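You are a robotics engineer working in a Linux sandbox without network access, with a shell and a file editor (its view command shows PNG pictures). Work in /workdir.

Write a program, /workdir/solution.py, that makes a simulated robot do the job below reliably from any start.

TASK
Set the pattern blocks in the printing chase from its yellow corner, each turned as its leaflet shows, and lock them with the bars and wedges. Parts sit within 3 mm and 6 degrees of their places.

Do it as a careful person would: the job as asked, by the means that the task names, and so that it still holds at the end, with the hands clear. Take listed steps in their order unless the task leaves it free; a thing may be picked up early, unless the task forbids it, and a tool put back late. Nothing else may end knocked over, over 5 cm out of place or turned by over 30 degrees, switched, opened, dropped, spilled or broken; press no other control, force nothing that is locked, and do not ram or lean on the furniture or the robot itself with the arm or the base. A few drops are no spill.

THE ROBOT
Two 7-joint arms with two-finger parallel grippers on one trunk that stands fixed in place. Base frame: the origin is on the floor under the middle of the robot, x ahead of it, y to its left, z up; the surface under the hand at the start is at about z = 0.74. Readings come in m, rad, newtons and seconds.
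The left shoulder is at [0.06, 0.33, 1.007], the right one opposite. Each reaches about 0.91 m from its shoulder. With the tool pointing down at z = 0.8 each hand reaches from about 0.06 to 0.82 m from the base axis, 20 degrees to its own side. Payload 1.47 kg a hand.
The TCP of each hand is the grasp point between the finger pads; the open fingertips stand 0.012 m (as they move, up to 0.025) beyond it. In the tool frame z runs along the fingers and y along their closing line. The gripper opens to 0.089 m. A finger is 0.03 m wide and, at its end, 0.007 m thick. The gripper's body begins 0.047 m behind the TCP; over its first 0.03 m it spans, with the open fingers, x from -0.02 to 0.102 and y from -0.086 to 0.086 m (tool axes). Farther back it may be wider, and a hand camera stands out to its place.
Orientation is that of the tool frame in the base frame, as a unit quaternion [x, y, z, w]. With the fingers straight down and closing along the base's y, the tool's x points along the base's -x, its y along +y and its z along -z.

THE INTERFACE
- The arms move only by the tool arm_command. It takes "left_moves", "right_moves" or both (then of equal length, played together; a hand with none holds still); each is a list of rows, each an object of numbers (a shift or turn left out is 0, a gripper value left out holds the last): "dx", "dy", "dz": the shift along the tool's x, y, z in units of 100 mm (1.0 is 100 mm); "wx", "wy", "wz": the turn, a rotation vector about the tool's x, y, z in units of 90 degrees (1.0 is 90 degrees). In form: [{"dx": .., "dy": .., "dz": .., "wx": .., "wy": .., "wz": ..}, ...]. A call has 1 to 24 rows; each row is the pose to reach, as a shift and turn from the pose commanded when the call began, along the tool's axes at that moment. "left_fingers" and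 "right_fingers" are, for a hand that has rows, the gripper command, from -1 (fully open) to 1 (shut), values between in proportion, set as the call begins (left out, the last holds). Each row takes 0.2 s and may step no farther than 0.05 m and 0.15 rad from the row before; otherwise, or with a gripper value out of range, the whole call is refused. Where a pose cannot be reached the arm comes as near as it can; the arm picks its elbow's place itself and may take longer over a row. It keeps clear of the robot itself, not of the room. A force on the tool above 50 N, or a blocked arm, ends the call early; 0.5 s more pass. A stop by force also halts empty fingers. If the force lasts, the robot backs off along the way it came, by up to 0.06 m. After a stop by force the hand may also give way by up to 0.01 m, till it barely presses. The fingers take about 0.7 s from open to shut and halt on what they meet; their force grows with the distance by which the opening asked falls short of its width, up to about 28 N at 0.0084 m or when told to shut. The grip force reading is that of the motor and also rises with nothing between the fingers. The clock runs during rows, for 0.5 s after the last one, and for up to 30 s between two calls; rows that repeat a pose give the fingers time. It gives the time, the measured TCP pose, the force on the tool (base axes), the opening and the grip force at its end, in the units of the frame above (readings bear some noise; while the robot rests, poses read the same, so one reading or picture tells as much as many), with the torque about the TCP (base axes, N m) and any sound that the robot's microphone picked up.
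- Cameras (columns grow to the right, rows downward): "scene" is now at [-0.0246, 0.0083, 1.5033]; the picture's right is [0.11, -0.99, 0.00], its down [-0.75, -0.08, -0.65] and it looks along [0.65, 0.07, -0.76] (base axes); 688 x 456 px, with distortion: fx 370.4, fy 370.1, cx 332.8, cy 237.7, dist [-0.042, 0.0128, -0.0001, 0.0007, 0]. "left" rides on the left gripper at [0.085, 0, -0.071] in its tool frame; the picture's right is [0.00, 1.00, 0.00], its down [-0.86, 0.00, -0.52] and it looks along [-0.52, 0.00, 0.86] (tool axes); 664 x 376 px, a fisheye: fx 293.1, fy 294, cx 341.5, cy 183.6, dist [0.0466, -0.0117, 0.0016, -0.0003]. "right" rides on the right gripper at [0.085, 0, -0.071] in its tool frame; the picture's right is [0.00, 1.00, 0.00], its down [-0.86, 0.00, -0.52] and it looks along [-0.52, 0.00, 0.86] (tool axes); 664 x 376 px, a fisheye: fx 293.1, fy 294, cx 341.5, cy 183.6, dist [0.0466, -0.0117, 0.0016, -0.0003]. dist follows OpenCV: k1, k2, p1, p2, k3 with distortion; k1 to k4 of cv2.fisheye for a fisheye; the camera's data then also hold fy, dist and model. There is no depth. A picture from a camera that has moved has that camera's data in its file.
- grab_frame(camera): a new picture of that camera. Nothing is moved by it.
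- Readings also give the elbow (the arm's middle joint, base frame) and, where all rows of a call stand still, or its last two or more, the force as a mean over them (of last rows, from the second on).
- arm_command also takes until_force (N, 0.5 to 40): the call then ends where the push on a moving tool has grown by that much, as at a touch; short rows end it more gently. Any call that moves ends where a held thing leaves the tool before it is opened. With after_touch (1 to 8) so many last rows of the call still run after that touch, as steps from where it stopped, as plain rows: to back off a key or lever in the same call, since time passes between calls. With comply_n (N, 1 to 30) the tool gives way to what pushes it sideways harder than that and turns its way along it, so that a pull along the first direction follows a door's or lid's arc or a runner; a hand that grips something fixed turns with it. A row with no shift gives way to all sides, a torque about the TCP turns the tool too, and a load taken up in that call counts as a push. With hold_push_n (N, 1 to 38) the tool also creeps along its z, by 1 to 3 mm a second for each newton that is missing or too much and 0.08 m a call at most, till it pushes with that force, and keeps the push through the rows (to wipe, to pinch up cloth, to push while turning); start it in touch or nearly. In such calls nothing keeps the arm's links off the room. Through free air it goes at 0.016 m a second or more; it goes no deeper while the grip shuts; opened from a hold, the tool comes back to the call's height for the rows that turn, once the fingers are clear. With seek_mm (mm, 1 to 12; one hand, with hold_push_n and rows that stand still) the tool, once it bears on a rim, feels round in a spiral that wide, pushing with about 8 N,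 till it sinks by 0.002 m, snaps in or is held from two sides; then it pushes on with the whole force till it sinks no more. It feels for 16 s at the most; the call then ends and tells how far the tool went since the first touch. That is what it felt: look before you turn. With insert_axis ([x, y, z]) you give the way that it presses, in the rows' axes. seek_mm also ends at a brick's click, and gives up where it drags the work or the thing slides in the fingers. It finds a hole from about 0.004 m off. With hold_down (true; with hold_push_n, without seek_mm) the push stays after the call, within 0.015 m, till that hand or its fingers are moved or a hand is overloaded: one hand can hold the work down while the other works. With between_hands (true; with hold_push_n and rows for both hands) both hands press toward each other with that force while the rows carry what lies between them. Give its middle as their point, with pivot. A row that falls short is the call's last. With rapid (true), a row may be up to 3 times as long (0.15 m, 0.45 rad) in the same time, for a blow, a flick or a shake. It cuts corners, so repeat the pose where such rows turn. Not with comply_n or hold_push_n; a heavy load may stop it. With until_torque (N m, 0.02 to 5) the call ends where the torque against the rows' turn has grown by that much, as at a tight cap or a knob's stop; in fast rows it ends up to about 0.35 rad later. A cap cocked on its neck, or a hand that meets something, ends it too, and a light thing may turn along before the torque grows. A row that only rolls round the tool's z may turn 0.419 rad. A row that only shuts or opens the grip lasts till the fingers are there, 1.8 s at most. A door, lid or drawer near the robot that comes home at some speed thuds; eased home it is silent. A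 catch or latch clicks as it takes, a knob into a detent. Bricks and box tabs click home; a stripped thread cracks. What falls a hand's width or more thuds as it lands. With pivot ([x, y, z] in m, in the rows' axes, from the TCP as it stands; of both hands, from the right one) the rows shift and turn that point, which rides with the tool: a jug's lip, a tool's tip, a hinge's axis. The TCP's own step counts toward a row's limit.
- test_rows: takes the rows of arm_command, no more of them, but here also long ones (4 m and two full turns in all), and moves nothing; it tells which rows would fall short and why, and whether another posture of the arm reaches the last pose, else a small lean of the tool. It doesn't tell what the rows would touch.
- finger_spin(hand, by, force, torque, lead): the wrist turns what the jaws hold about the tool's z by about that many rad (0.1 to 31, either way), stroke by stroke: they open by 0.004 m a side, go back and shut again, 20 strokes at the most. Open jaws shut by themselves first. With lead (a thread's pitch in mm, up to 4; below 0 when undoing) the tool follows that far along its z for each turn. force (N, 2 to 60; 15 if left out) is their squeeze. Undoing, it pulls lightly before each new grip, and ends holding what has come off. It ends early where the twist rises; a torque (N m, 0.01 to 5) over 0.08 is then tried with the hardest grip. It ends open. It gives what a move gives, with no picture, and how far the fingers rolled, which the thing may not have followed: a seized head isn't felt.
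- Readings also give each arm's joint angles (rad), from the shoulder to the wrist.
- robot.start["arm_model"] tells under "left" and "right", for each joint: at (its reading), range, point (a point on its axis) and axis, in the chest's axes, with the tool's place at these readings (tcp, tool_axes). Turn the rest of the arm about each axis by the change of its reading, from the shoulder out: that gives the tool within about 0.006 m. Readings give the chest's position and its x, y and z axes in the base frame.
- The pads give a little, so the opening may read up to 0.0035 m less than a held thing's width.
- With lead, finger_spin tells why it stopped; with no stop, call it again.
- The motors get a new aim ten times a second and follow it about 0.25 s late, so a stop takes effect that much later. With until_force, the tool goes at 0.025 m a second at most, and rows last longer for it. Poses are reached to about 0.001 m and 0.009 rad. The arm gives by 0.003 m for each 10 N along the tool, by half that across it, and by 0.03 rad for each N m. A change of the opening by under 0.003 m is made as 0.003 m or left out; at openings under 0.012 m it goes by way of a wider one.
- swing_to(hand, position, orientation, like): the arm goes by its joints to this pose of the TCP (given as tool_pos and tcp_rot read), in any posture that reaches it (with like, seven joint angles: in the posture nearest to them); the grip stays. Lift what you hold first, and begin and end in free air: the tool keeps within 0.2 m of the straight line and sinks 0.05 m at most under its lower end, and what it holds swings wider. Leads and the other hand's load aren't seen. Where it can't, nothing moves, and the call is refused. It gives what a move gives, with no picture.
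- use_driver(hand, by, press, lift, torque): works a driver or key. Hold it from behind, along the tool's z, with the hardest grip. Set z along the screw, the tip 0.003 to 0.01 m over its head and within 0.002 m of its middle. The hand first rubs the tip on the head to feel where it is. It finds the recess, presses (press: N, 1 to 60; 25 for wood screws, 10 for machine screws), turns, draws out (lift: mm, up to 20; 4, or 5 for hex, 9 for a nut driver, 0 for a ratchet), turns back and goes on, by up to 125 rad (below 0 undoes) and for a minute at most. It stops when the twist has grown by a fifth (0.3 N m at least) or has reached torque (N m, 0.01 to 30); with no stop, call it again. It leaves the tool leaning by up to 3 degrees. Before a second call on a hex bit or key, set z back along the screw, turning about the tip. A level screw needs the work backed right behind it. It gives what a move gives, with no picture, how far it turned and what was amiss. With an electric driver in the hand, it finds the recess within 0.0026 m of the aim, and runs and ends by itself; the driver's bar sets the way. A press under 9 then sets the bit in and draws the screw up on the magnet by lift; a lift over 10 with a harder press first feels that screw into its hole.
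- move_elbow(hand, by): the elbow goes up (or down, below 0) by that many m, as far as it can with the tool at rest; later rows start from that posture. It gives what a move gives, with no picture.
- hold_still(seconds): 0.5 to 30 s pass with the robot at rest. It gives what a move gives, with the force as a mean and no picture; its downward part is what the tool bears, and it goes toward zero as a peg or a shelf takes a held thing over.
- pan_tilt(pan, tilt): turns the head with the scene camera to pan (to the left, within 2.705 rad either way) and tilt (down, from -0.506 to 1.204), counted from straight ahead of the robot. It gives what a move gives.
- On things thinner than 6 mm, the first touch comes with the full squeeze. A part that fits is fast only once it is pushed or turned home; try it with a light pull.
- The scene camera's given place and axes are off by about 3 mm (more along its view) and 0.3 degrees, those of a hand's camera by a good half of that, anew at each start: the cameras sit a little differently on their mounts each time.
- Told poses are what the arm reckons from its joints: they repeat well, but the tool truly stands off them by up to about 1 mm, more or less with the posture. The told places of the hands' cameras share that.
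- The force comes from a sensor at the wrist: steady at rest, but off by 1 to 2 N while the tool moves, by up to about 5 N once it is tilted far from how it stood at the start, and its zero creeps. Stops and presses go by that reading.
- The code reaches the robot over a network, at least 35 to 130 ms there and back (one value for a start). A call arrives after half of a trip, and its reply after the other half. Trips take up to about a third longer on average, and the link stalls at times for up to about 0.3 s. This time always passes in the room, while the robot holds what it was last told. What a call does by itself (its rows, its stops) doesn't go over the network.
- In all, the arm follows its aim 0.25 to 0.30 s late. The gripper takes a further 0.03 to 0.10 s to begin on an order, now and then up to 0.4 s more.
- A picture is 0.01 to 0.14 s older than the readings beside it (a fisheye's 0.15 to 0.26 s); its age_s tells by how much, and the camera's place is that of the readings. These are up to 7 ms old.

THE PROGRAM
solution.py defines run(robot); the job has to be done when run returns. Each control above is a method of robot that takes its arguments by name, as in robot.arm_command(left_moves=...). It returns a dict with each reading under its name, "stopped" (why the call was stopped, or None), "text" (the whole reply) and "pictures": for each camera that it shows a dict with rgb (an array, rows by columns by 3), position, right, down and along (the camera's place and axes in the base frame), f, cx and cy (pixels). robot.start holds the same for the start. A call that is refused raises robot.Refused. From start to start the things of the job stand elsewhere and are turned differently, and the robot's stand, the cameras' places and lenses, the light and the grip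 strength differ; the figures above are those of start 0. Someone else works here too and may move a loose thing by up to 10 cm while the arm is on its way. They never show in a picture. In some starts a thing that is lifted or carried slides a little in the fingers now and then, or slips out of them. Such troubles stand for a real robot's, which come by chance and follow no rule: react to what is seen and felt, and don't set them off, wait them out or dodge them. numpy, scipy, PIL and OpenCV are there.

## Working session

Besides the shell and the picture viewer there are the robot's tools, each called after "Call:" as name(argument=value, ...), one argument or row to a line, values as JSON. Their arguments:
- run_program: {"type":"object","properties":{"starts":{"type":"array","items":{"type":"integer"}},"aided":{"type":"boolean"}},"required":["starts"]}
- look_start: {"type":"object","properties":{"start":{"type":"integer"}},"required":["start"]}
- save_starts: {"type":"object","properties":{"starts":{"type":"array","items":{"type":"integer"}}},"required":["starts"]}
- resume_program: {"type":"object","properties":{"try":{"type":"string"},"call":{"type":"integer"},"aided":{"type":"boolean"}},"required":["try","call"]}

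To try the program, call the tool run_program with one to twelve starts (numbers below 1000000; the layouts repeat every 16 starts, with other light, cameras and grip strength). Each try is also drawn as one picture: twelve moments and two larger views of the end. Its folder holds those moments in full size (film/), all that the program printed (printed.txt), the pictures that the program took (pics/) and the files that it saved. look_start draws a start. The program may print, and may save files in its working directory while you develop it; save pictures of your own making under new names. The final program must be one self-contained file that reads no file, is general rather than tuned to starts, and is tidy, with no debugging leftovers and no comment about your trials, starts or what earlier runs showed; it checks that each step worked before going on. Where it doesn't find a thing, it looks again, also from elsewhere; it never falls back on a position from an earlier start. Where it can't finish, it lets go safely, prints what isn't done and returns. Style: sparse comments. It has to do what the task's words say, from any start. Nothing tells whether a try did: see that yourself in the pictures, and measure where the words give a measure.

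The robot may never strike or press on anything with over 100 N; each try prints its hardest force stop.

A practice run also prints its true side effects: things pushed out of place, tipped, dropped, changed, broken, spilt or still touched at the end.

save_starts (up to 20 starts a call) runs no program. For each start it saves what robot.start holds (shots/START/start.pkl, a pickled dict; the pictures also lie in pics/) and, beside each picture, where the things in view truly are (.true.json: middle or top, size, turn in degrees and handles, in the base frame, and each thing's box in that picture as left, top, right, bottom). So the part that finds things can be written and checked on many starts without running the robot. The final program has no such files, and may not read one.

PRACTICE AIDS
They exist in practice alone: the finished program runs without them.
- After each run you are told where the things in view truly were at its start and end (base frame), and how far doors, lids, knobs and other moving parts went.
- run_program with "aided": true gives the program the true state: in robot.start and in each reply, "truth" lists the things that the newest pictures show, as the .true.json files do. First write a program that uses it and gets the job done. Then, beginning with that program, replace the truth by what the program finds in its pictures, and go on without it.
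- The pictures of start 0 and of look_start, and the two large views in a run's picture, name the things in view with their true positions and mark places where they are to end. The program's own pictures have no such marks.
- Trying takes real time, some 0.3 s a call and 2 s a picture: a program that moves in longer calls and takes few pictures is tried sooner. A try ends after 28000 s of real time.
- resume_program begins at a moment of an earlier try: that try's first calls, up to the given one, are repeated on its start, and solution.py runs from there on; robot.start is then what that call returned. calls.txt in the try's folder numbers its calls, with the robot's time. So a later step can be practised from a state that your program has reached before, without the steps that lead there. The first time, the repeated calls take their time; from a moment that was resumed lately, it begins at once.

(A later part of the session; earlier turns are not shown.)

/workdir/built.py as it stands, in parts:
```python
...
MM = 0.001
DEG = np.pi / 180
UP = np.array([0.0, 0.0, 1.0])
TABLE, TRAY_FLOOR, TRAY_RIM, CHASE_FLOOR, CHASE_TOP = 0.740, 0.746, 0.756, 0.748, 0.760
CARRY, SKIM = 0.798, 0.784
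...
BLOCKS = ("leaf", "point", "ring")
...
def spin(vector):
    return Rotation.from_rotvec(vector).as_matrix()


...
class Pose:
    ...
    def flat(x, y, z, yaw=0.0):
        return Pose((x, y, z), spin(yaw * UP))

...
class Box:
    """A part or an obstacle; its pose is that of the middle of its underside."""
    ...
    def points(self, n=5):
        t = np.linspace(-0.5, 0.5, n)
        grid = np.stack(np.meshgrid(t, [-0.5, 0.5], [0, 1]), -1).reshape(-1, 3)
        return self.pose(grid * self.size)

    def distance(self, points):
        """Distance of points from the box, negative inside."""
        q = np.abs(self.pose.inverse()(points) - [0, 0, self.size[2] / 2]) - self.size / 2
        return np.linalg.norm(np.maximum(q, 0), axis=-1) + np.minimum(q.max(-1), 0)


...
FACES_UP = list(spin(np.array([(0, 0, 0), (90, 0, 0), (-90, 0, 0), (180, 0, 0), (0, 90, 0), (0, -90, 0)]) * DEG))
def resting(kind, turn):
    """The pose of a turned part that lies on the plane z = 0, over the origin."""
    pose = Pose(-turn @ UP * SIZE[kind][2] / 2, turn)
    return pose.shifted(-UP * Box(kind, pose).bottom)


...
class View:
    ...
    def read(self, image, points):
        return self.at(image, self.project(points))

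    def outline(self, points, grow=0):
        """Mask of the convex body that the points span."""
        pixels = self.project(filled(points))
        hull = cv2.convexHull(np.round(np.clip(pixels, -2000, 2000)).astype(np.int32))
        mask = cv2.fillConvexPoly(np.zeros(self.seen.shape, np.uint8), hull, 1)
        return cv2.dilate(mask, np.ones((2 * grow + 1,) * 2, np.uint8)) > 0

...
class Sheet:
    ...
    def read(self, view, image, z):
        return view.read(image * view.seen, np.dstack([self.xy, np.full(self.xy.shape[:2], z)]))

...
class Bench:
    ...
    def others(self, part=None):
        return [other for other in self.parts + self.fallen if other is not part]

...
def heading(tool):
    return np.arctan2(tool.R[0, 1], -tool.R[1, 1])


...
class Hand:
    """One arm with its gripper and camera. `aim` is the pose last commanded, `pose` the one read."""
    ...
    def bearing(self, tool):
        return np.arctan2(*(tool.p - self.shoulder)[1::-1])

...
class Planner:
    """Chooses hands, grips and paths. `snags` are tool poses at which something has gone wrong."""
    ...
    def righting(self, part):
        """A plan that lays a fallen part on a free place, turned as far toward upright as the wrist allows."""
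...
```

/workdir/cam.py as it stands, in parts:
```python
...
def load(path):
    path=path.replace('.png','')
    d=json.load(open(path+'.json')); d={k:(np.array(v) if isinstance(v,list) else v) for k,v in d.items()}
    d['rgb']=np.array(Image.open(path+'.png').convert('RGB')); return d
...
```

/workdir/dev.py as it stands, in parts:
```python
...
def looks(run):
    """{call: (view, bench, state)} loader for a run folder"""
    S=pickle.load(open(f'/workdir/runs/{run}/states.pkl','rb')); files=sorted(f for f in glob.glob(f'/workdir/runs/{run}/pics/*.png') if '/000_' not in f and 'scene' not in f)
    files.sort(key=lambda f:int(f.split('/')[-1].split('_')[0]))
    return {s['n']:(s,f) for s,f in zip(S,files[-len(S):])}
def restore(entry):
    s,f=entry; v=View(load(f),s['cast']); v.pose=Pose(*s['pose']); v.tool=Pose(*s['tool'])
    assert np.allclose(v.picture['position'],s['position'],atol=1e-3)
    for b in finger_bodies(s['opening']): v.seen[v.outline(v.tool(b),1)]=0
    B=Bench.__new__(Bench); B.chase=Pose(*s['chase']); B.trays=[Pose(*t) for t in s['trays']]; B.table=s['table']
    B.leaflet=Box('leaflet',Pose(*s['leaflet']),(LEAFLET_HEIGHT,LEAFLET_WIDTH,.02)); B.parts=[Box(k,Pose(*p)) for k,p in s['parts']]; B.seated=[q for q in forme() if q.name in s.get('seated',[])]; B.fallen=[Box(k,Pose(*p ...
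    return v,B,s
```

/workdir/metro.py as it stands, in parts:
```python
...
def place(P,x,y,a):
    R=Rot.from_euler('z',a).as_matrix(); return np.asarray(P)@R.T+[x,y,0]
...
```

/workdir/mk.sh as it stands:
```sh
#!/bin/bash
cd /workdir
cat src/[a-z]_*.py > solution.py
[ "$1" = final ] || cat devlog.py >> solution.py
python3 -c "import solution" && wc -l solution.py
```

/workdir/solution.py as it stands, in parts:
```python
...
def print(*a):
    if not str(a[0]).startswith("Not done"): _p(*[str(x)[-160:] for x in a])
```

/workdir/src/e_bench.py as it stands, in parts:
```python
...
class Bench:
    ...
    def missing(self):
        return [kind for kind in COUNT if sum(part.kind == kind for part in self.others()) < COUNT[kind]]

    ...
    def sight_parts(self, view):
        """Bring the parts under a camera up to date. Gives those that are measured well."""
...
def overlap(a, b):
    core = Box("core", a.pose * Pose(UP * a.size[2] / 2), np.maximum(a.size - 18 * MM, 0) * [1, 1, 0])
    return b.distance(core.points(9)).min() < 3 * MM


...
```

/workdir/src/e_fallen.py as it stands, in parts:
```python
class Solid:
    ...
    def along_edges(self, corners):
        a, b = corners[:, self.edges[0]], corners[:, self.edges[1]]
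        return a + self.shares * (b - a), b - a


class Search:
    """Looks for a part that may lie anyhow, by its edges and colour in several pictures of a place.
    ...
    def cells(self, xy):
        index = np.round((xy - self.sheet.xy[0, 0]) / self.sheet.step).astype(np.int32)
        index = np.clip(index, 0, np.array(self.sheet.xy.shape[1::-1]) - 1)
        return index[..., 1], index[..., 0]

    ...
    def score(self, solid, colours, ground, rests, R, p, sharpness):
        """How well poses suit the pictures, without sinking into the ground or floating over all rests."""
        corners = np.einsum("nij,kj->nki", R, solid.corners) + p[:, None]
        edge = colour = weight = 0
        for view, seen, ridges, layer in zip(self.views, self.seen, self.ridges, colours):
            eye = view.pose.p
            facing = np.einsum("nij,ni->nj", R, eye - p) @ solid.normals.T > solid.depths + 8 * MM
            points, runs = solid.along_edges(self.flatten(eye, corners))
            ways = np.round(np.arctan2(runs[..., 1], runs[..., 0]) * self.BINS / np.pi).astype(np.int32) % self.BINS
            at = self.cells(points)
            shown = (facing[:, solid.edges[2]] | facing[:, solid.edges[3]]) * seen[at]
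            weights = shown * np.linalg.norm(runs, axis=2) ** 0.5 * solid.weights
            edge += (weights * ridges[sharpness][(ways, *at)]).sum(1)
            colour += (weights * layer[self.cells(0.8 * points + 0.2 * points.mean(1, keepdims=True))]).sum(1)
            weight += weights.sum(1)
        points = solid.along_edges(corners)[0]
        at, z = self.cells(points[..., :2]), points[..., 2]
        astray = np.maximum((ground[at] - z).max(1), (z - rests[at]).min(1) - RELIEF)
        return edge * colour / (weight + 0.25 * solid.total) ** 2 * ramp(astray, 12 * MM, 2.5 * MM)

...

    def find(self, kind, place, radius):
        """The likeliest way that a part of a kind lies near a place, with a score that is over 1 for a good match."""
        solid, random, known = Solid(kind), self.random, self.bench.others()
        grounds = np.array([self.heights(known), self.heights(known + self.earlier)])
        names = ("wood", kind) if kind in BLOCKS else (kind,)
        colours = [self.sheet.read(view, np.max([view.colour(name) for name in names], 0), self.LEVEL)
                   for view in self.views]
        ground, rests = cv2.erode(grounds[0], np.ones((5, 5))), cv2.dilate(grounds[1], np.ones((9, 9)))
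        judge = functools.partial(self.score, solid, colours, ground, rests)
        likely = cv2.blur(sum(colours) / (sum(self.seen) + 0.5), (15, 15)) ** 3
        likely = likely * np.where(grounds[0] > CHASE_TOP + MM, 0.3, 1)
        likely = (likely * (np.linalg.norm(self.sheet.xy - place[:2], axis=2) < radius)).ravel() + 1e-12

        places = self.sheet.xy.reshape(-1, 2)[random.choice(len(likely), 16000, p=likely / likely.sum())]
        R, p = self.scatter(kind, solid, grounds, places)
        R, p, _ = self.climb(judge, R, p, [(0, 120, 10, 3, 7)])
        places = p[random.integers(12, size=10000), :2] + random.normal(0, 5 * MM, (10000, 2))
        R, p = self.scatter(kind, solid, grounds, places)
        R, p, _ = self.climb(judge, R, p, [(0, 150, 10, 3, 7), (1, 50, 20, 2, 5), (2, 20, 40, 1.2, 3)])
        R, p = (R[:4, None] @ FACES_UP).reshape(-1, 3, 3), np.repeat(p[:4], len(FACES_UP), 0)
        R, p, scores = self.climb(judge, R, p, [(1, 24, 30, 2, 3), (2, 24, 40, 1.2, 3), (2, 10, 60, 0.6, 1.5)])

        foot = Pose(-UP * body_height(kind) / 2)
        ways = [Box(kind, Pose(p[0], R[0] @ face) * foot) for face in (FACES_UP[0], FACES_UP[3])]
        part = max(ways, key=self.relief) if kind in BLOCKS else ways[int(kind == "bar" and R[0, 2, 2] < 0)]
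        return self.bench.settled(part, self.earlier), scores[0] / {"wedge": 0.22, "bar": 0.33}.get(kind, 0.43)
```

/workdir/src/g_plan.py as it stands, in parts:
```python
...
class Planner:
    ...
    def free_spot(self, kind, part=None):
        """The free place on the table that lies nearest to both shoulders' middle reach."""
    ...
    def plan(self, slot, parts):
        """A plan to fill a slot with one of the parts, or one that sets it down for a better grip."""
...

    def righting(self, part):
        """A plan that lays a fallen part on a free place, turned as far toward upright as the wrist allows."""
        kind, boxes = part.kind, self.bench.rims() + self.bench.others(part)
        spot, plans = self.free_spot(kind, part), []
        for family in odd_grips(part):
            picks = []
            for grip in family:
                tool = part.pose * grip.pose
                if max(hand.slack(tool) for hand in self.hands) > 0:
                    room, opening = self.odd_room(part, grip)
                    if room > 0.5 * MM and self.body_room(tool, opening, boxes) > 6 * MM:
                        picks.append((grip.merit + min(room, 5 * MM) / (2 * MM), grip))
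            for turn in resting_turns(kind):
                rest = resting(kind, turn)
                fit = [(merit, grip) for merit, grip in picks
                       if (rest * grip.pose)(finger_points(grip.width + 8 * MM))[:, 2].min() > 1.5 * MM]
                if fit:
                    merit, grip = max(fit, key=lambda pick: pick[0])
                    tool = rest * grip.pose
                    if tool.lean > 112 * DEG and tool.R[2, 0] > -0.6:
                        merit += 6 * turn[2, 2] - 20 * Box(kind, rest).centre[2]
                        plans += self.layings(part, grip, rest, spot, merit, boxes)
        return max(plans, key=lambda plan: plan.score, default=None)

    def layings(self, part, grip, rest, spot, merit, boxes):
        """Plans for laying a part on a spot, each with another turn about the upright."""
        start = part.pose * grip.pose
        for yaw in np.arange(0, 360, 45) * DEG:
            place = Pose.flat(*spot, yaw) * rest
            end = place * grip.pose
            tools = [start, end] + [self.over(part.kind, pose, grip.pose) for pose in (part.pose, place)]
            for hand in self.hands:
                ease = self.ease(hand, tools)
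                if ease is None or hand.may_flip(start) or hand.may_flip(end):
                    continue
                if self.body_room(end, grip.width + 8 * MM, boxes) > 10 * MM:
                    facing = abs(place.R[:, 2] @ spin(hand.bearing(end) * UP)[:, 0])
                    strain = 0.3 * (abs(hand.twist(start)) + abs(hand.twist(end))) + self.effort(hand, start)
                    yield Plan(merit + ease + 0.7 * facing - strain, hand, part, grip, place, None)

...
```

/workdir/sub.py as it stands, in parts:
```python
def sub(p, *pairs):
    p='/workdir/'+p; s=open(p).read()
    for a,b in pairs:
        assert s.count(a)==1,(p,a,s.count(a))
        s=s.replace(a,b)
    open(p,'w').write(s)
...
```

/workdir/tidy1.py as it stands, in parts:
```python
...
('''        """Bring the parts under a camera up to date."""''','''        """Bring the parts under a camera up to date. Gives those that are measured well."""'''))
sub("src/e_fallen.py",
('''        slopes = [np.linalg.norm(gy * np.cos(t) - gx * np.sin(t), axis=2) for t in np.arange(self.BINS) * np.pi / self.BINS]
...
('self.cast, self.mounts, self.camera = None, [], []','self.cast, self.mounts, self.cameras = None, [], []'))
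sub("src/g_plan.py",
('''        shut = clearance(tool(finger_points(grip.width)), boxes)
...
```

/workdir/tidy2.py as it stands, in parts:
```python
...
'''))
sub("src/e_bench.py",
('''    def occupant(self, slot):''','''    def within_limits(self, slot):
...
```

```bash
cd /workdir && cat t38.py dev.py exp_drop2.py devlog.py ev.sh lg.sh sub.py
```

```text
from dev import *
class Rb: start=pickle.load(open('/workdir/shots/0/start.pkl','rb'))
def t(q): return f"h{heading(q)/DEG:.0f} t{np.arctan2(q.R[2,0], -q.R[2,2])/DEG:.0f} r{np.arcsin(q.R[2,1])/DEG:.0f}"
L=looks('014_start11'); v,B,s=restore(L[sorted(L)[-1]])
H=[Hand(Rb,s) for s in ('left','right')]
for h in H: h.aim=h.home
P=Planner(B,H); part=[p for p in B.parts if not B.in_chase(p.pose.p)][0]
r=P.righting(part); print(r and (r.hand.side,r.score,r.grip.width,t(part.pose*r.grip.pose),t(r.place*r.grip.pose),r.place.R[2,2],H[0].slack(part.pose*r.grip.pose),P.odd_room(part,r.grip)))
v,B,s=restore(looks('014_start17')[298]); B.sight_chase(v); B.sight_parts(v); print(B.missing(),[q.name for q in B.seated if not B.occupant(q)])
import glob, json, sys, time
import numpy as np
from PIL import Image
np.set_printoptions(precision=2,suppress=True,linewidth=200)
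_src=''.join(open(f).read() for f in sorted(glob.glob('/workdir/src/[a-z]_*.py')))
open('/workdir/built.py','w').write(_src)
sys.path.insert(0,'/workdir')
from built import *
from cam import load
def truth(i):
    seen={}
    for c in ['scene','left','right']:
        for t in json.load(open(f'/workdir/shots/{i%16}/pics/000_{c}.true.json'))['things']:
            seen[(t['name'],tuple(t['centre']))]=t
    return list(seen.values())
def tile(ims,path='/workdir/v/a.png',nc=4):
    ims=[np.dstack([i]*3) if i.ndim==2 else i for i in ims]
    h=max(i.shape[0] for i in ims)+2; w=max(i.shape[1] for i in ims)+2
    W=np.zeros((h*((len(ims)+nc-1)//nc),w*nc,3),np.uint8)
    for k,i in enumerate(ims): W[(k//nc)*h:(k//nc)*h+i.shape[0],(k%nc)*w:(k%nc)*w+i.shape[1]]=np.clip(i,0,255)
    Image.fromarray(W).save(path)
def ortho(v,img,z,xr,yr,res):
    X,Y=np.meshgrid(np.arange(xr[1],xr[0],-res),np.arange(yr[1],yr[0],-res),indexing='ij')
    return v.read(img,np.stack([X,Y,X*0+z],-1))
import pickle
def looks(run):
    """{call: (view, bench, state)} loader for a run folder"""
    S=pickle.load(open(f'/workdir/runs/{run}/states.pkl','rb')); files=sorted(f for f in glob.glob(f'/workdir/runs/{run}/pics/*.png') if '/000_' not in f and 'scene' not in f)
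    files.sort(key=lambda f:int(f.split('/')[-1].split('_')[0]))
    return {s['n']:(s,f) for s,f in zip(S,files[-len(S):])}
def restore(entry):
    s,f=entry; v=View(load(f),s['cast']); v.pose=Pose(*s['pose']); v.tool=Pose(*s['tool'])
    assert np.allclose(v.picture['position'],s['position'],atol=1e-3)
    for b in finger_bodies(s['opening']): v.seen[v.outline(v.tool(b),1)]=0
    B=Bench.__new__(Bench); B.chase=Pose(*s['chase']); B.trays=[Pose(*t) for t in s['trays']]; B.table=s['table']
    B.leaflet=Box('leaflet',Pose(*s['leaflet']),(LEAFLET_HEIGHT,LEAFLET_WIDTH,.02)); B.parts=[Box(k,Pose(*p)) for k,p in s['parts']]; B.seated=[q for q in forme() if q.name in s.get('seated',[])]; B.fallen=[Box(k,Pose(*p)) for k,p in s.get('fallen',[])]; B.carry=CARRY
    return v,B,s


_DROPS = dict(done=set(), rng=None)
_lay = Job.lay
def lay(job, hand, place, slot, extra):
    b, P = job.bench, job.planner
    if _DROPS["rng"] is None:
        _DROPS["rng"] = np.random.default_rng(int(abs(b.chase.p[0]) * 1e6))
        _DROPS["at"] = set(_DROPS["rng"].choice(16, NDROP, replace=False)) | {int(_DROPS["rng"].integers(16, 18)), int(_DROPS["rng"].integers(18, 20))}
    rng, k = _DROPS["rng"], job.slots.index(slot) if slot else -1
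    if k in _DROPS["at"] and k not in _DROPS["done"]:
        _DROPS["done"].add(k)
        job.rise(hand)
        first = P.route(hand.held, place, slot, hand.grip)[0].pose
        goal = hand.between(hand.aim, P.over(hand.held, first, hand.grip), [rng.uniform(0.05, 1.0)])[0]
        job.travel(hand, goal)
        _log("DROP", hand.held, _f((hand.aim * hand.grip.inverse()).p))
        hand.set_fingers(hand.width + 0.015); hand.set_fingers(0)
        raise Trouble("dropped on purpose")
    return _lay(job, hand, place, slot, extra)
Job.lay = lay
NDROP = 4


import time as _time
_T = {}
def _f(v, k=1000, n=1):
    return "(" + ",".join(f"{x*k:.{n}f}" for x in np.ravel(v)) + ")"
def _pose(p):
    return _f(p.p) + f"y{p.yaw/DEG:.1f}"
class _Robot:
    def __init__(s, r):
        s.r = r; s.start = r.start; s.Refused = r.Refused; s.n = 0
    def __getattr__(s, name):
        f = getattr(s.r, name)
        def call(**k):
            s.n += 1
            o = f(**k); _T["t"] = o.get("time", _T.get("t")); _T["n"] = s.n; _T["o"] = o
            if "truth" in o: _T["truth"] = o["truth"]
            for sd in ("left", "right"):
                j = o.get(sd + "_joint angles")
                if j is not None and name == "arm_command" and sd + "_moves" in k and (j[5] < 0.0 or abs(j[4]) > 2): _log("    wrist", sd, _f(j, 1, 2))
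            if name not in ("grab_frame", "test_rows"):
                extra = [l[:130] for l in o["text"].split("\n") if l.strip() and not any(l.startswith(x) for x in ("time", "left_", "right_", "chest", "head", "left joints", "right joints", "stopped", "truth"))]
                if extra: _log("    .", name, extra)
                if o["stopped"] and not k.get("until_force"): _log("    STOPPED", o["stopped"][:200])
            return o
        return call
_LINES = []
def _log(*a):
    _LINES.append(" ".join([f"[{_T.get('n',0)} {_T.get('t',0):.0f}]", *map(str, a)]))
    open("log.txt", "a").write(_LINES[-1] + "\n")
def _wrap(owner, name, after=None, before=None):
    f = getattr(owner, name) if not isinstance(owner, dict) else owner[name]
    def g(*a, **k):
        if before: before(*a, **k)
        t = _time.process_time()
        try:
            r = f(*a, **k)
        except Trouble as e:
            if not getattr(e, "told", 0): _log("!! Trouble in", name, e); e.told = 1
            raise
        _T["dt"] = _time.process_time() - t
        if after: after(r, *a, **k)
        return r
    if isinstance(owner, dict): owner[name] = g
    else: setattr(owner, name, g)
def _truth(part):
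    tr = _T.get("truth") or []
    tr = tr.get("things", []) if isinstance(tr, dict) else tr
    c = [t for t in tr if "centre" in t and t["name"].startswith(part.kind)]
    if not c: return ""
    t = min(c, key=lambda t: np.linalg.norm(np.array(t["centre"]) - part.centre))
    return " true-est " + _f(np.array(t["centre"]) - part.centre)
def _feel(r, h, goal, guard, **k):
    o = _T["o"]
    _log(f"    feel {h.side[0]} g{guard} short {r*1000:.1f} err", _f(h.pose.p - goal.p), "F", _f(_T["o"][h.side + "_ft_force"], 1), f"op {h.opening*1000:.1f}", "STOP" if o["stopped"] else "")
_wrap(Hand, "feel", _feel)
_wrap(Hand, "move")
_wrap(Hand, "set_fingers", lambda r, h, op: _log(f"    fingers {op*1000:.0f} -> {h.opening*1000:.1f} F", _f(_T["o"][h.side + "_ft_force"], 1)))
def _plan(r, pl, slot, parts):
    if r is None: return _log("PLAN", slot.name, None, len(parts))
    tool = r.part.pose * r.grip.pose
    _log("PLAN", slot.name, r.hand.side, "direct" if r.slot else "DETOUR", f"score {r.score:.2f} of {len(parts)}", _pose(r.part.pose), f"head {heading(tool)/DEG:.0f} tilt {180-tool.lean/DEG:.0f} cpu {_T['dt']:.1f}")
_wrap(Planner, "plan", _plan)
def _same(r, part, sightings):
    _log("  same", None if r is None else _f(r.pose.p - part.pose.p) + f" {wrap(r.pose.yaw-part.pose.yaw)/DEG:.1f}" + _truth(r))
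_wrap(globals(), "same_part", _same)
_fe = fit_edges
def fit_edges(*a, **k):
    r = _fe(*a, **k); _T["fit"] = r[1:]; _T["fits"] = (_T.get("fits", []) + [r[1]])[-9:]
    return r
def _grip(r, view, kind, grip):
    if r is None: return _log("  grip None", _f(_T["fits"], 1, 2))
    a, b = grip.inverse(), r.inverse()
    _log("  grip", kind, "shift", _f(Box(kind, b).top - Box(kind, a).top), "turn", _f(Rotation.from_matrix(b.R @ a.R.T).as_rotvec(), 1 / DEG), "fit", _f([_T["fits"][0], max(_T["fits"])], 1, 2), f"cpu {_T['dt']:.1f}")
_wrap(globals(), "find_grip", _grip)
def _chase0(b, *a, **k): _T["chase"] = b.chase
_wrap(Bench, "sight_chase", lambda r, b, *a, **k: _log("  chase", r, _pose(b.chase), "moved", _f(b.chase.p - _T["chase"].p), "fit", _f(_T["fit"], 1, 2)), _chase0)
_wrap(Bench, "sight_parts", lambda r, b, v: _log("  parts", "".join(str(sum(p.kind == k for p in b.parts)) for k in COUNT), "sure", len(r), f"cpu {_T['dt']:.1f}"))
def _inspect(r, job, hand):
    out = []
    for s in job.slots:
        p = job.bench.occupant(s)
        if p is not None:
            sh, tu = job.bench.offset(s, p); out.append(f"{sh[0]*1000:.1f},{sh[1]*1000:.1f},{tu/DEG:.0f}" + "")
        else: out.append("-")
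    _log("  forme", " ".join(out).rstrip(" -"))
_wrap(Job, "inspect", _inspect)
_wrap(Job, "push", None, lambda job, part, way, d: _log(f"  push {d*1000:.1f}", _f(way, 1)))
_wrap(Job, "press", lambda r, *a: _log(f"  press height {r*1000:.1f}"))
for _n in ("grasp", "take", "lay", "put", "lower", "fill", "step", "recover", "survey"): _wrap(Job, _n)
def _survey(r, job):
    b = job.bench
    _log("SURVEY", _pose(b.chase), [_pose(t) for t in b.trays], _pose(b.leaflet.pose), [_f(np.median(h.mounts, 0)) for h in job.hands if h.mounts])
_wrap(Job, "survey", _survey)
_STATES = []
def _P(p): return None if p is None else (p.p, p.R)
def _look(v, h):
    b = _T["job"].bench
    _STATES.append(dict(n=_T["n"], side=h.side, cast=h.cast, pose=_P(v.pose), tool=_P(v.tool), opening=h.opening, held=h.held, grip=_P(h.grip), position=v.picture["position"],
        chase=_P(b.chase), trays=[_P(t) for t in b.trays], leaflet=_P(b.leaflet.pose), table=b.table, parts=[(p.kind, _P(p.pose)) for p in b.parts], fallen=[(p.kind, _P(p.pose)) for p in b.fallen], seated=[s.name for s in b.seated], truth=_T.get("truth")))
_wrap(Hand, "look", _look)
_wrap(Job, "work", None, lambda job: _T.update(job=job))
_wrap(Job, "recover", None, lambda job: _log("RECOVER at", _f(job.active.aim.p), job.active.held))
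def _box(b): return f"{b.kind} {_f(b.centre)} up {_f(b.pose.R[:, 2], 1, 2)}" + _truth(b)
_wrap(Search, "find", lambda r, *a: _log(f"  search {r[1]:.2f}", _box(r[0])))
_wrap(Job, "examine", lambda r, job, p: _log("  examined: missing", job.bench.missing(), "fallen", [_box(b) for b in job.bench.fallen]), lambda job, p: _log("EXAMINE", _f(p)))
_wrap(Job, "park", None, lambda job, h: _T.update(u=0))
_wrap(Hand, "unfold", lambda r, h: _log("  unfold", h.side, _f(h.joints, 1, 2)), lambda h: _log("  posture", h.side, _f(h.joints, 1, 2)))
_wrap(Job, "glance", None, lambda job, p: _log("GLANCE", _f(p), job.bench.missing()))
_wrap(Bench, "borne_out", lambda r, b, part, v: r or _log("  not borne out", _box(part)))
_wrap(Hand, "falls_short", lambda r, h, st: r and _log("  SHORT", h.side, _f(r.p), f"head {heading(r)/DEG:.0f} lean {180-r.lean/DEG:.0f}", _T["o"]["text"][25:120]))
def _right(r, pl, part):
    if r is None: return _log("RIGHT None", _box(part))
    a, b = part.pose * r.grip.pose, r.place * r.grip.pose
    t = lambda q: f"h{heading(q)/DEG:.0f} t{np.arctan2(q.R[2,0], -q.R[2,2])/DEG:.0f} r{np.arcsin(q.R[2,1])/DEG:.0f}"
    _log("RIGHT", part.kind, r.hand.side, f"{r.score:.1f} w{r.grip.width*1000:.0f} m{r.grip.merit:.1f} up {part.pose.R[2,2]:.2f}->{r.place.R[2,2]:.2f}", t(a), "->", t(b), _f(r.place.p), f"cpu {_T['dt']:.1f}")
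_wrap(Planner, "righting", _right)
_wrap(Planner, "clearing", lambda r, pl, parts: _log("CLEAR", [_box(p) for p in parts], r and _box(r.part)))
_wrap(Job, "check_forme", lambda r, job: (_inspect([], job, None), _log("FAULTS", [s.name for s in job.unfilled()])))
_run = run
def run(robot):
    t = _time.time()
    try:
        _run(_Robot(robot))
        robot.grab_frame(camera="scene")
    finally:
        import pickle
        pickle.dump(_STATES, open("states.pkl", "wb"))
    _log("END real", round(_time.time() - t))
    print("\n".join(l[:90] for l in _LINES if any(k in l for k in ("!!", "END", "FAULTS")))[-500:])
#!/bin/bash
# ev.sh run [from] [to] [width]: events
awk -v a=${2:-0} -v b=${3:-99999} '{n=substr($1,2)+0; if (n>=a && n<=b) print}' /workdir/runs/$1/log.txt | grep -E "!!|DROP|RIGHT|EXAMINE|search|CLEAR|SHORT|DETOUR|GLANCE|not borne|STOPPED|out of reach|FAULTS|missing \['" | sed 's/   */ /g; s/ cpu [0-9.]*//; s/^\[\([0-9]*\) [0-9]*\]/\1/; s/Trouble in //; s/; the commanded.*//; s/ fallen \[.*//' | cut -c1-${4:-140}
#!/bin/bash
# lg.sh run from to [pattern to drop]
awk -v a=$2 -v b=$3 '{n=substr($1,2)+0; if (n>=a && n<=b) print}' /workdir/runs/$1/log.txt | grep -v "${4:-parts }" | sed 's/   */ /g; s/ cpu [0-9.]*//; s/^\[\([0-9]*\) [0-9]*\]/\1/' | cut -c1-${5:-150}
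def sub(p, *pairs):
    p='/workdir/'+p; s=open(p).read()
    for a,b in pairs:
        assert s.count(a)==1,(p,a,s.count(a))
        s=s.replace(a,b)
    open(p,'w').write(s)
def cut(p,a,b,new):
    p='/workdir/'+p; s=open(p).read(); assert s.count(a)==1,(a,s.count(a)); i=s.index(a); j=s.index(b,i) if b else len(s)
    open(p,'w').write(s[:i]+new+s[j:])
```

```bash
cd /workdir && ./ev.sh 018_start58 560 760 170 | head -50; echo; ./ev.sh 018_start60 700 900 170 | head -50
```

```text
560 !! put a part slipped out of the fingers
561 EXAMINE (622.4,370.8,822.4)
570 search 1.80 bar (623.0,370.8,757.0) up (0.00,0.00,1.00)
609 DROP wedge (661.4,-81.7,801.2)
611 !! put a part slipped out of the fingers
612 EXAMINE (664.6,-81.1,824.8)
621 search 2.46 wedge (652.6,-61.1,750.2) up (0.17,0.97,0.16)
621 RIGHT wedge right 2.8 w40 m0.2 up 0.16->0.00 h80 t45 r2 -> h45 t36 r-0 (441.5,-8.5,748.5)
635 EXAMINE (450.0,0.0,748.5)
643 search 2.51 wedge (451.7,0.1,748.5) up (0.70,0.71,0.00)
643 RIGHT wedge right 5.0 w40 m1.9 up 0.00->0.00 h46 t0 r0 -> h45 t0 r0 (441.5,-8.5,748.5)
657 EXAMINE (450.0,0.0,748.5)
665 search 2.50 wedge (450.6,-1.3,748.5) up (0.71,0.70,0.00)
665 RIGHT wedge right 5.0 w40 m1.9 up 0.00->0.00 h45 t0 r0 -> h45 t0 r0 (441.5,-8.5,748.5)
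679 EXAMINE (450.0,0.0,748.5)
687 search 2.44 wedge (451.5,-2.2,748.5) up (0.71,0.71,0.00)
687 RIGHT wedge right 5.0 w40 m1.9 up 0.00->0.00 h45 t0 r0 -> h45 t0 r0 (441.5,-8.5,748.5)
701 EXAMINE (450.0,0.0,748.5)
709 search 2.46 wedge (451.4,-1.2,748.5) up (0.70,0.72,0.00)
709 RIGHT wedge right 5.0 w40 m1.9 up 0.00->0.00 h46 t0 r0 -> h45 t0 r0 (441.5,-8.5,748.5)
723 EXAMINE (450.0,0.0,748.5)
731 search 2.49 wedge (451.7,-0.7,748.5) up (0.71,0.71,0.00)
731 RIGHT wedge right 5.0 w40 m1.9 up 0.00->0.00 h45 t0 r0 -> h45 t0 r0 (441.5,-8.5,748.5)
745 EXAMINE (450.0,0.0,748.5)
753 search 2.45 wedge (451.2,-0.7,748.5) up (0.71,0.71,0.00)
753 RIGHT wedge right 5.0 w40 m1.9 up 0.00->0.00 h45 t0 r0 -> h45 t0 r0 (441.5,-8.5,748.5)

706 STOPPED stopped in row 3 (right hand): the held thing left the tool
706 !! move the right hand was stopped on its way
706 !! put a part slipped out of the fingers
707 EXAMINE (800.9,-225.3,826.0)
716 search 1.89 wedge (785.5,-209.6,758.0) up (0.00,0.00,1.00)
716 PLAN first wedge right DETOUR score 2.87 of 3 (786.3,-209.1,746.0)y131.9 head -48 tilt 20
742 DROP wedge (633.2,97.8,799.9)
744 !! put a part slipped out of the fingers
745 EXAMINE (636.3,93.1,825.1)
754 GLANCE (791.1,437.6,758.0) []
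756 RIGHT wedge left 10.8 w17 m2.0 up 1.00->1.00 h-3 t15 r0 -> h-45 t15 r0 (450.0,0.0,740.0)
771 EXAMINE (450.0,0.0,752.0)
779 search 1.91 wedge (450.3,-0.7,752.0) up (0.00,0.00,1.00)
779 search 1.77 wedge (451.1,-0.7,758.5) up (0.01,-0.01,-1.00)
779 EXAMINE (791.1,437.6,758.0)
788 RIGHT wedge right 3.5 w17 m1.1 up -1.00->0.00 h-46 t60 r0 -> h45 t-31 r-0 (458.5,-71.5,760.0)
805 EXAMINE (450.0,-80.0,760.0)
813 search 1.08 wedge (446.1,-84.9,760.0) up (0.69,0.73,0.00)
813 search 0.64 wedge (450.2,-84.7,793.3) up (0.67,0.72,-0.20)
813 examined: missing ['wedge']
813 RIGHT wedge right 10.0 w17 m1.5 up 0.00->1.00 h47 t-30 r0 -> h-0 t60 r-0 (450.0,0.0,740.0)
827 EXAMINE (450.0,0.0,752.0)
835 search 1.78 wedge (450.9,-0.4,752.0) up (0.00,0.00,1.00)
835 search 1.35 wedge (451.6,-0.4,765.5) up (0.06,-0.01,-1.00)
835 EXAMINE (446.1,-84.9,760.0)
844 search 1.06 wedge (450.3,-1.2,774.1) up (0.05,0.15,-0.99)
844 RIGHT wedge right 3.4 w17 m0.7 up -0.99->0.00 h0 t-30 r-8 -> h-0 t57 r-0 (458.0,60.0,760.0)
850 !! grasp the fingers missed a wedge
851 EXAMINE (453.0,-2.0,779.7)
860 search 2.00 wedge (451.0,0.4,752.0) up (0.00,0.00,1.00)
860 search 0.78 ring (563.3,82.7,786.1) up (-0.21,-0.26,0.94) true-est (42.7,42.3,-24.1)
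860 search 1.55 wedge (451.4,0.9,764.2) up (0.02,-0.11,-0.99)
860 search 0.80 ring (565.5,77.8,787.1) up (-0.12,-0.03,0.99) true-est (40.5,47.2,-25.1)
860 examined: missing ['ring']
860 RIGHT wedge right 3.6 w17 m0.7 up -0.99->0.00 h-0 t-30 r6 -> h-0 t59 r0 (438.0,-80.0,760.0)
874 EXAMINE (450.0,-80.0,760.0)
882 search 1.43 wedge (462.8,-79.1,760.0) up (-0.99,-0.11,0.00)
882 search 0.80 ring (581.1,-63.4,764.1) up (0.17,0.44,-0.88) true-est (24.9,188.4,-2.1)
882 search 0.77 wedge (462.7,-80.4,797.5) up (-1.00,-0.09,-0.02)
882 examined: missing ['ring', 'wedge']
882 EXAMINE (451.4,0.9,764.2)
891 search 1.65 wedge (462.4,-80.5,760.0) up (-1.00,-0.01,0.00)
891 search 0.79 ring (563.6,83.7,786.4) up (-0.27,-0.23,0.94) true-est (42.4,41.3,-24.4)
891 search 0.66 wedge (461.8,-73.0,796.3) up (-0.99,-0.14,0.01)
891 examined: missing ['ring', 'wedge']
891 RIGHT wedge left 10.2 w17 m1.6 up 0.00->1.00 h0 t60 r-0 -> h-45 t-30 r-0 (450.0,0.0,740.0)
```

```bash
cd /workdir && cat > t43.py <<'EOF'
from dev import *
class Rb: start=pickle.load(open('/workdir/shots/0/start.pkl','rb'))
def t(q): return f"h{heading(q)/DEG:.0f} t{np.arctan2(q.R[2,0], -q.R[2,2])/DEG:.0f} r{np.arcsin(q.R[2,1])/DEG:.0f}"
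L=looks('018_start58'); print([k for k in L if 630<k<670])
v,B,s=restore(L[659] if 659 in L else L[min(k for k in L if k>657)])
H=[Hand(Rb,s) for s in ('left','right')]
for h in H: h.aim=h.home
P=Planner(B,H); B.carry=CARRY+.035
for face in (1,2):
  for yaw in range(0,360,45):
    part=Box('wedge',Pose.flat(.451,0,TABLE,yaw*DEG)*resting('wedge',FACES_UP[face])); B.fallen=[part]
    r=P.righting(part); print(face,part.pose.R[:,2], r and (r.hand.side,round(r.score,1),r.grip.width,round(r.grip.merit,1),t(part.pose*r.grip.pose),t(r.place*r.grip.pose),round(r.place.R[2,2],2)))
EOF
OMP_NUM_THREADS=1 python3 t43.py
```

```text
[637, 639, 641, 643, 659, 661, 663, 665]
1 [ 0. -1.  0.] ('right', np.float64(8.3), np.float64(0.04), np.float64(0.5), 'h90 t60 r0', 'h90 t-30 r0', np.float64(1.0))
1 [ 0.71 -0.71  0.  ] ('left', np.float64(8.5), np.float64(0.04), np.float64(0.4), 'h-45 t-30 r0', 'h-0 t60 r-0', np.float64(1.0))
1 [ 1. -0.  0.] ('left', np.float64(4.9), np.float64(0.04), np.float64(1.9), 'h-0 t0 r0', 'h-45 t0 r0', np.float64(0.0))
1 [0.71 0.71 0.  ] ('right', np.float64(5.0), np.float64(0.04), np.float64(1.9), 'h45 t0 r0', 'h45 t0 r0', np.float64(0.0))
1 [0. 1. 0.] ('left', np.float64(8.3), np.float64(0.04), np.float64(0.5), 'h-90 t60 r0', 'h-90 t-30 r0', np.float64(1.0))
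1 [-0.71  0.71  0.  ] ('right', np.float64(8.2), np.float64(0.04), np.float64(0.5), 'h-45 t60 r0', 'h90 t-30 r-0', np.float64(1.0))
1 [-1.  0.  0.] ('right', np.float64(8.6), np.float64(0.04), np.float64(0.5), 'h-0 t60 r0', 'h90 t-30 r0', np.float64(1.0))
1 [-0.71 -0.71  0.  ] ('left', np.float64(8.2), np.float64(0.04), np.float64(0.5), 'h45 t60 r0', 'h-90 t-30 r-0', np.float64(1.0))
2 [0. 1. 0.] ('left', np.float64(8.3), np.float64(0.04), np.float64(0.5), 'h-90 t60 r0', 'h-90 t-30 r0', np.float64(1.0))
2 [-0.71  0.71  0.  ] ('right', np.float64(8.2), np.float64(0.04), np.float64(0.5), 'h-45 t60 r0', 'h90 t-30 r0', np.float64(1.0))
2 [-1.  0.  0.] ('left', np.float64(8.6), np.float64(0.04), np.float64(0.5), 'h-0 t60 r0', 'h-90 t-30 r0', np.float64(1.0))
2 [-0.71 -0.71  0.  ] ('left', np.float64(8.2), np.float64(0.04), np.float64(0.5), 'h45 t60 r0', 'h-90 t-30 r-0', np.float64(1.0))
2 [-0. -1.  0.] ('right', np.float64(8.3), np.float64(0.04), np.float64(0.5), 'h90 t60 r0', 'h90 t-30 r0', np.float64(1.0))
2 [ 0.71 -0.71  0.  ] ('left', np.float64(8.5), np.float64(0.04), np.float64(0.4), 'h-45 t-30 r0', 'h-0 t60 r0', np.float64(1.0))
2 [ 1. -0.  0.] ('left', np.float64(4.9), np.float64(0.04), np.float64(1.9), 'h-0 t0 r0', 'h-45 t0 r0', np.float64(0.0))
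2 [0.71 0.71 0.  ] ('right', np.float64(5.0), np.float64(0.04), np.float64(1.9), 'h45 t0 r0', 'h45 t0 r0', np.float64(0.0))
```

```bash
cd /workdir && python3 - <<'EOF'
from sub import *
sub('src/g_plan.py',
('''    def righting(self, part):
        """A plan that lays a fallen part on a free place, turned as far toward upright as the wrist allows."""
        kind, boxes''','''    def righting(self, part):
        """A plan that stands a fallen part on a free place, or lays it there as suits a further move best."""
        plans = self.turnings(part)
        if not plans or plans[0].place.lean < 45 * DEG:
            return plans[0] if plans else None
        later = Planner(copy.copy(self.bench), self.hands)
        later.bench.parts, later.bench.fallen = self.bench.others(part), []
        onward = [later.turnings(Box(part.kind, plan.place)) for plan in plans[:8]]
        return max(zip(plans, onward), key=lambda pair: pair[0].score + sum(plan.score for plan in pair[1][:1]))[0]

    def turnings(self, part):
        """A plan for each way of laying a part on a free place; the more upright and easy ones come first."""
        kind, boxes'''),
('''                        plans += self.layings(part, grip, rest, spot, merit, boxes)
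        return max(plans, key=lambda plan: plan.score, default=None)
''','''                        plans += self.layings(part, grip, rest, spot, merit, boxes)
        best = {tuple(plan.place.R.round(1).flat): plan for plan in sorted(plans, key=lambda plan: plan.score)}
        return sorted(best.values(), key=lambda plan: -plan.score)
'''),
('''                    facing = abs(place.R[:, 2] @ spin(hand.bearing(end) * UP)[:, 0])
''',''),
('''merit + ease + 0.7 * facing - strain''','''merit + ease - 0.5 * place.R[0, 2] - strain'''))
EOF
cat > t43.py <<'EOF'
from dev import *
class Rb: start=pickle.load(open('/workdir/shots/0/start.pkl','rb'))
def t(q): return f"h{heading(q)/DEG:.0f} t{np.arctan2(q.R[2,0], -q.R[2,2])/DEG:.0f} r{np.arcsin(q.R[2,1])/DEG:.0f}"
L=looks(sys.argv[1]); n=int(sys.argv[2])
v,B,s=restore(L[min(k for k in L if k>=n)])
H=[Hand(Rb,s) for s in ('left','right')]
for h in H: h.aim=h.home
P=Planner(B,H); B.carry=CARRY+.035; B.fallen=[]
for kind,faces in (('wedge',(1,3,4)),('point',(1,3)),('bar',(1,))):
 for face in faces:
  for yaw in range(0,360 if face!=3 else 180,45):
    B.fallen=[]; sp=P.free_spot(kind)
    part=Box(kind,Pose.flat(*sp,yaw*DEG)*resting(kind,FACES_UP[face])); out=[]; t0=time.process_time()
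    for k in range(5):
        B.fallen=[part]; r=P.righting(part)
        if r is None: out.append(None); break
        out.append(f"{r.hand.side[0]} {r.score:.1f} w{r.grip.width*1000:.0f} {t(part.pose*r.grip.pose)}>{t(r.place*r.grip.pose)} up{r.place.R[2,2]:.1f}".replace(' r0','').replace(' r-0',''))
        part=Box(kind,r.place)
        if r.place.lean<45*DEG: break
    print(kind,face,yaw,' | '.join(map(str,out)),f'{time.process_time()-t0:.0f}s')
EOF
OMP_NUM_THREADS=1 python3 t43.py 018_start58 659
```

```text
wedge 1 0 r 8.3 w40 h90 t60>h90 t-30 up1.0 2s
wedge 1 45 l 8.5 w40 h-45 t-30>h-0 t60 up1.0 1s
wedge 1 90 l 4.0 w40 h-0 t0>h180 t0 up0.0 | r 8.6 w40 h-0 t60>h90 t-30 up1.0 15s
wedge 1 135 r 4.2 w24 h-45 t0>h90 t0 up0.0 | r 8.6 w40 h-0 t60>h90 t-30 up1.0 15s
wedge 1 180 l 8.3 w40 h-90 t60>h-90 t-30 up1.0 1s
wedge 1 225 r 8.2 w40 h-45 t60>h90 t-30 up1.0 1s
wedge 1 270 r 8.6 w40 h-0 t60>h90 t-30 up1.0 2s
wedge 1 315 l 8.2 w40 h45 t60>h-90 t-30 up1.0 1s
wedge 3 0 l 3.6 w17 h0 t60>h-45 t-30 up0.0 | r 9.3 w17 h-45 t60>h90 t-30 up1.0 15s
wedge 3 45 l 3.2 w17 h45 t60>h-45 t-30 up0.0 | r 9.3 w17 h-45 t60>h90 t-30 up1.0 15s
wedge 3 90 l 3.3 w17 h-90 t60>h-45 t-30 up0.0 | r 9.3 w17 h-45 t60>h90 t-30 up1.0 15s
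wedge 3 135 l 2.9 w17 h-45 t-30>h-90 t60 up0.0 | r 9.4 w17 h90 t60>h90 t-30 up1.0 15s
wedge 4 0 l 9.5 w17 h0 t-30>h0 t60 up1.0 2s
wedge 4 45 r 9.7 w17 h45 t-30>h0 t60 up1.0 2s
wedge 4 90 l 9.6 w17 h-90 t60>h-45 t-30 up1.0 2s
wedge 4 135 r 9.3 w17 h-45 t60>h90 t-30 up1.0 2s
wedge 4 180 l 9.9 w17 h-0 t60>h-45 t-30 up1.0 2s
wedge 4 225 l 9.5 w17 h45 t60>h-45 t-30 up1.0 2s
wedge 4 270 r 9.4 w17 h90 t60>h90 t-30 up1.0 2s
wedge 4 315 l 9.7 w17 h-45 t-30>h-0 t60 up1.0 2s
point 1 0 l 9.4 w36 h-90 t-30>h-0 t60 up1.0 2s
point 1 45 l 9.7 w36 h-45 t-30>h-0 t60 up1.0 2s
point 1 90 r 9.7 w36 h-0 t-30>h-0 t60 up1.0 2s
point 1 135 r 9.7 w36 h45 t-30>h-0 t60 up1.0 2s
point 1 180 l 9.6 w36 h-90 t60>h-45 t-30 up1.0 2s
point 1 225 r 9.3 w36 h-45 t60>h90 t-30 up1.0 2s
point 1 270 l 9.9 w36 h-0 t60>h-45 t-30 up1.0 2s
point 1 315 l 9.5 w36 h45 t60>h-45 t-30 up1.0 2s
point 3 0 r 4.1 w36 h0 t60>h45 t-30 up0.0 | l 9.5 w36 h45 t60>h-45 t-30 up1.0 18s
point 3 45 r 3.8 w36 h-45 t60>h45 t-30 up0.0 | l 9.5 w36 h45 t60>h-45 t-30 up1.0 18s
point 3 90 r 4.1 w36 h-0 t60>h45 t-30 up0.0 | l 9.5 w36 h45 t60>h-45 t-30 up1.0 18s
point 3 135 r 3.8 w36 h-45 t60>h45 t-30 up0.0 | l 9.5 w36 h45 t60>h-45 t-30 up1.0 18s
bar 1 0 l 8.3 w22 h0 t0>h-45 t0 r50 up0.8 1s
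bar 1 45 r 8.0 w22 h45 t0>h45 t0 r50 up0.8 1s
bar 1 90 l 7.6 w22 h-90 t0>h-45 t0 r-50 up0.8 1s
bar 1 135 l 8.0 w22 h-45 t0>h-45 t0 r-50 up0.8 1s
bar 1 180 r 8.3 w22 h-0 t0>h45 t0 r-50 up0.8 1s
bar 1 225 r 8.4 w22 h45 t0>h45 t-0 r-50 up0.8 1s
bar 1 270 r 8.1 w22 h90 t0>h45 t0 r-50 up0.8 1s
bar 1 315 l 8.4 w22 h-45 t0>h-45 t-0 r50 up0.8 1s
```

```bash
cd /workdir && python3 - <<'EOF'
from sub import *
sub('src/e_fallen.py',
('''        points = solid.along_edges(corners)[0]
        at, z = self.cells(points[..., :2]), points[..., 2]
''','''        points = np.concatenate([solid.along_edges(corners)[0], p[:, None] - solid.depths.min() * UP], 1)
        at, z = self.cells(points[..., :2]), points[..., 2]
'''),
('''    def find(self, kind, place, radius):''','''    def colour_map(self, view, kind):
        """Where a picture has the colour of a kind of part, other than on known bars and wedges."""
        colour = np.maximum(view.colour(kind), view.colour("wood") * (kind in BLOCKS))
        for part in self.bench.others():
            if part.kind == kind and kind not in BLOCKS:
                colour[view.outline(part.points(2))] = 0
        return self.sheet.read(view, colour, self.LEVEL)

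    def find(self, kind, place, radius):'''),
('''        names = ("wood", kind) if kind in BLOCKS else (kind,)
        colours = [self.sheet.read(view, np.max([view.colour(name) for name in names], 0), self.LEVEL)
                   for view in self.views]
''','''        colours = [self.colour_map(view, kind) for view in self.views]
'''))
sub('src/e_bench.py',
('''    return b.distance(core.points(9)).min() < 3 * MM
''','''    return b.distance(core.points(9)).min() < (14 if a.kind == b.kind == "wedge" else 3) * MM
'''))
EOF
cat > t44.py <<'EOF'
from dev import *
# replay of examine: run, last look number, kinds
def ex(run,n,place,kinds,drop=None):
    L=looks(run); ns=[k for k in sorted(L) if k<=n][-4:]
    R=[restore(L[k]) for k in ns]; views=[r[0] for r in R]; B=R[-1][1]; place=np.array(place)*MM
    earlier=list(B.parts); B.fallen=[]
    for v in views: B.sight_parts(v)
    print(run,n,'missing',B.missing(),[ (p.kind,(p.centre*1000).round()) for p in B.parts if p.kind=='wedge'])
    S=Search(views,place,B,earlier)
    for k in kinds:
        f,s=S.find(k,place,.13); print('  ',k,round(s,2),(f.centre*1000).round(1),f.pose.R[:,2])
ex('018_start60',753,(636,93,825),['wedge'])
ex('018_start60',779,(450,0,752),['wedge','ring','point'])
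ex('018_start60',835,(450,0,752),['wedge'])
ex('018_start60',844,(446,-85,752),['wedge'])
ex('018_start58',621,(664,-81,752),['wedge'])
EOF
OMP_NUM_THREADS=1 python3 t44.py; grep -n "parts 4842[3]\|parts ....3" runs/018_start60/log.txt | head -3; grep -l "parts ....3" runs/01[5678]*/log.txt
```

```text
018_start60 753 missing [] [('wedge', array([791., 438., 758.])), ('wedge', array([792., 421., 758.])), ('wedge', array([450.,   0., 752.]))]
   wedge 1.76 [628.8  93.9 790.8] [-0.26 -0.13 -0.96]
018_start60 779 missing ['wedge'] [('wedge', array([451.,  -1., 752.]))]
   wedge 1.03 [636.2  98.5 794.9] [-0.74 -0.32 -0.59]
   ring 0.82 [566.   83.  787.2] [-0.14 -0.27  0.95]
   point 0.83 [565.9  82.7 787.4] [-0.16 -0.25  0.95]
018_start60 835 missing ['wedge'] [('wedge', array([452.,  -1., 752.]))]
   wedge 0.21 [564.5  73.7 793.6] [-0.8  -0.6  -0.04]
018_start60 844 missing ['wedge'] [('wedge', array([451.,  -0., 752.]))]
   wedge 0.74 [636.7 100.3 785.5] [-0.89 -0.46  0.04]
018_start58 621 missing [] [('wedge', array([738., 390., 758.])), ('wedge', array([654., -66., 752.]))]
   wedge 0.3 [655.7 -45.6 766.5] [ 0.16  0.99 -0.05]
75:[93 176]   parts 48423 sure 4 cpu 1.9
76:[93 176]   parts 48423 sure 3 cpu 1.9
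80:[96 189]   parts 48423 sure 5 cpu 1.8
runs/015_start24/log.txt
runs/018_start60/log.txt
```

```bash
cd /workdir && grep -n "parts ....3" runs/015_start24/log.txt | head -2; cat > t45.py <<'EOF'
from dev import *
def rep(run,upto):
    L=looks(run); B=None
    for n in sorted(L):
        if n>upto: break
        v,b,s=restore(L[n])
        if s['held']: continue
        b.sight_parts(v)
        w=[(p.centre*1000).round() for p in b.parts if p.kind=='wedge']
        if n>=upto-3: print(run,n,w)
rep('018_start60',93)
EOF
OMP_NUM_THREADS=1 python3 t45.py; cat t40.py | head -30
```

```text
11:[17 37]   parts 48423 sure 10 cpu 1.8
12:[19 42]   parts 48423 sure 1 cpu 1.8
018_start60 91 [array([ 796., -220.,  758.]), array([792., 437., 758.])]
018_start60 93 [array([ 796., -220.,  758.]), array([792., 437., 758.])]
from dev import *
import built, collections
# survey views: sure blocks against the truth
runs=sorted(r.split('/')[-1] for r in glob.glob('runs/01[67]_*'))
tot=collections.Counter()
for run in runs[int(sys.argv[1])::2]:
    T=[t for t in truth(int(run.split('start')[1])) if 'block' in t['name']]
    L=looks(run)
    for n in list(L):
        if n>21: break
        v,B,s=restore(L[n]); B.parts=[]
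        for p in B.sight_parts(v):
            if p.kind not in BLOCKS: continue
            t=min(T,key=lambda t:np.linalg.norm(np.array(t['centre'])-p.centre)); d=np.linalg.norm((np.array(t['centre'])-p.centre)[:2])
            if d>0.03: continue
            key=[k for k in t if 'yaw' in k or 'deg' in k][0]
            e=wrap(p.pose.yaw-t[key]*DEG)/DEG; bad=abs(e)>10
            tot[p.kind,bad]+=1
            if bad:
                f=fit_edges(v,shape_of(p.kind),p.pose,FLAT,boxes=B.rims()+B.others(p))
                print(run,n,p.kind,f"e {e:.0f} d {d*1000:.0f} dist {np.linalg.norm(p.top-v.pose.p):.2f} fit {f[1]:.2f} {f[2]:.2f} px",v.project(p.top).round())
print(tot)
```

```bash
cd /workdir && cp -r src src_bak5 && ./mk.sh && cat exp_drop2.py >> solution.py && python3 -c "import solution"
```

```text
2137 solution.py
```

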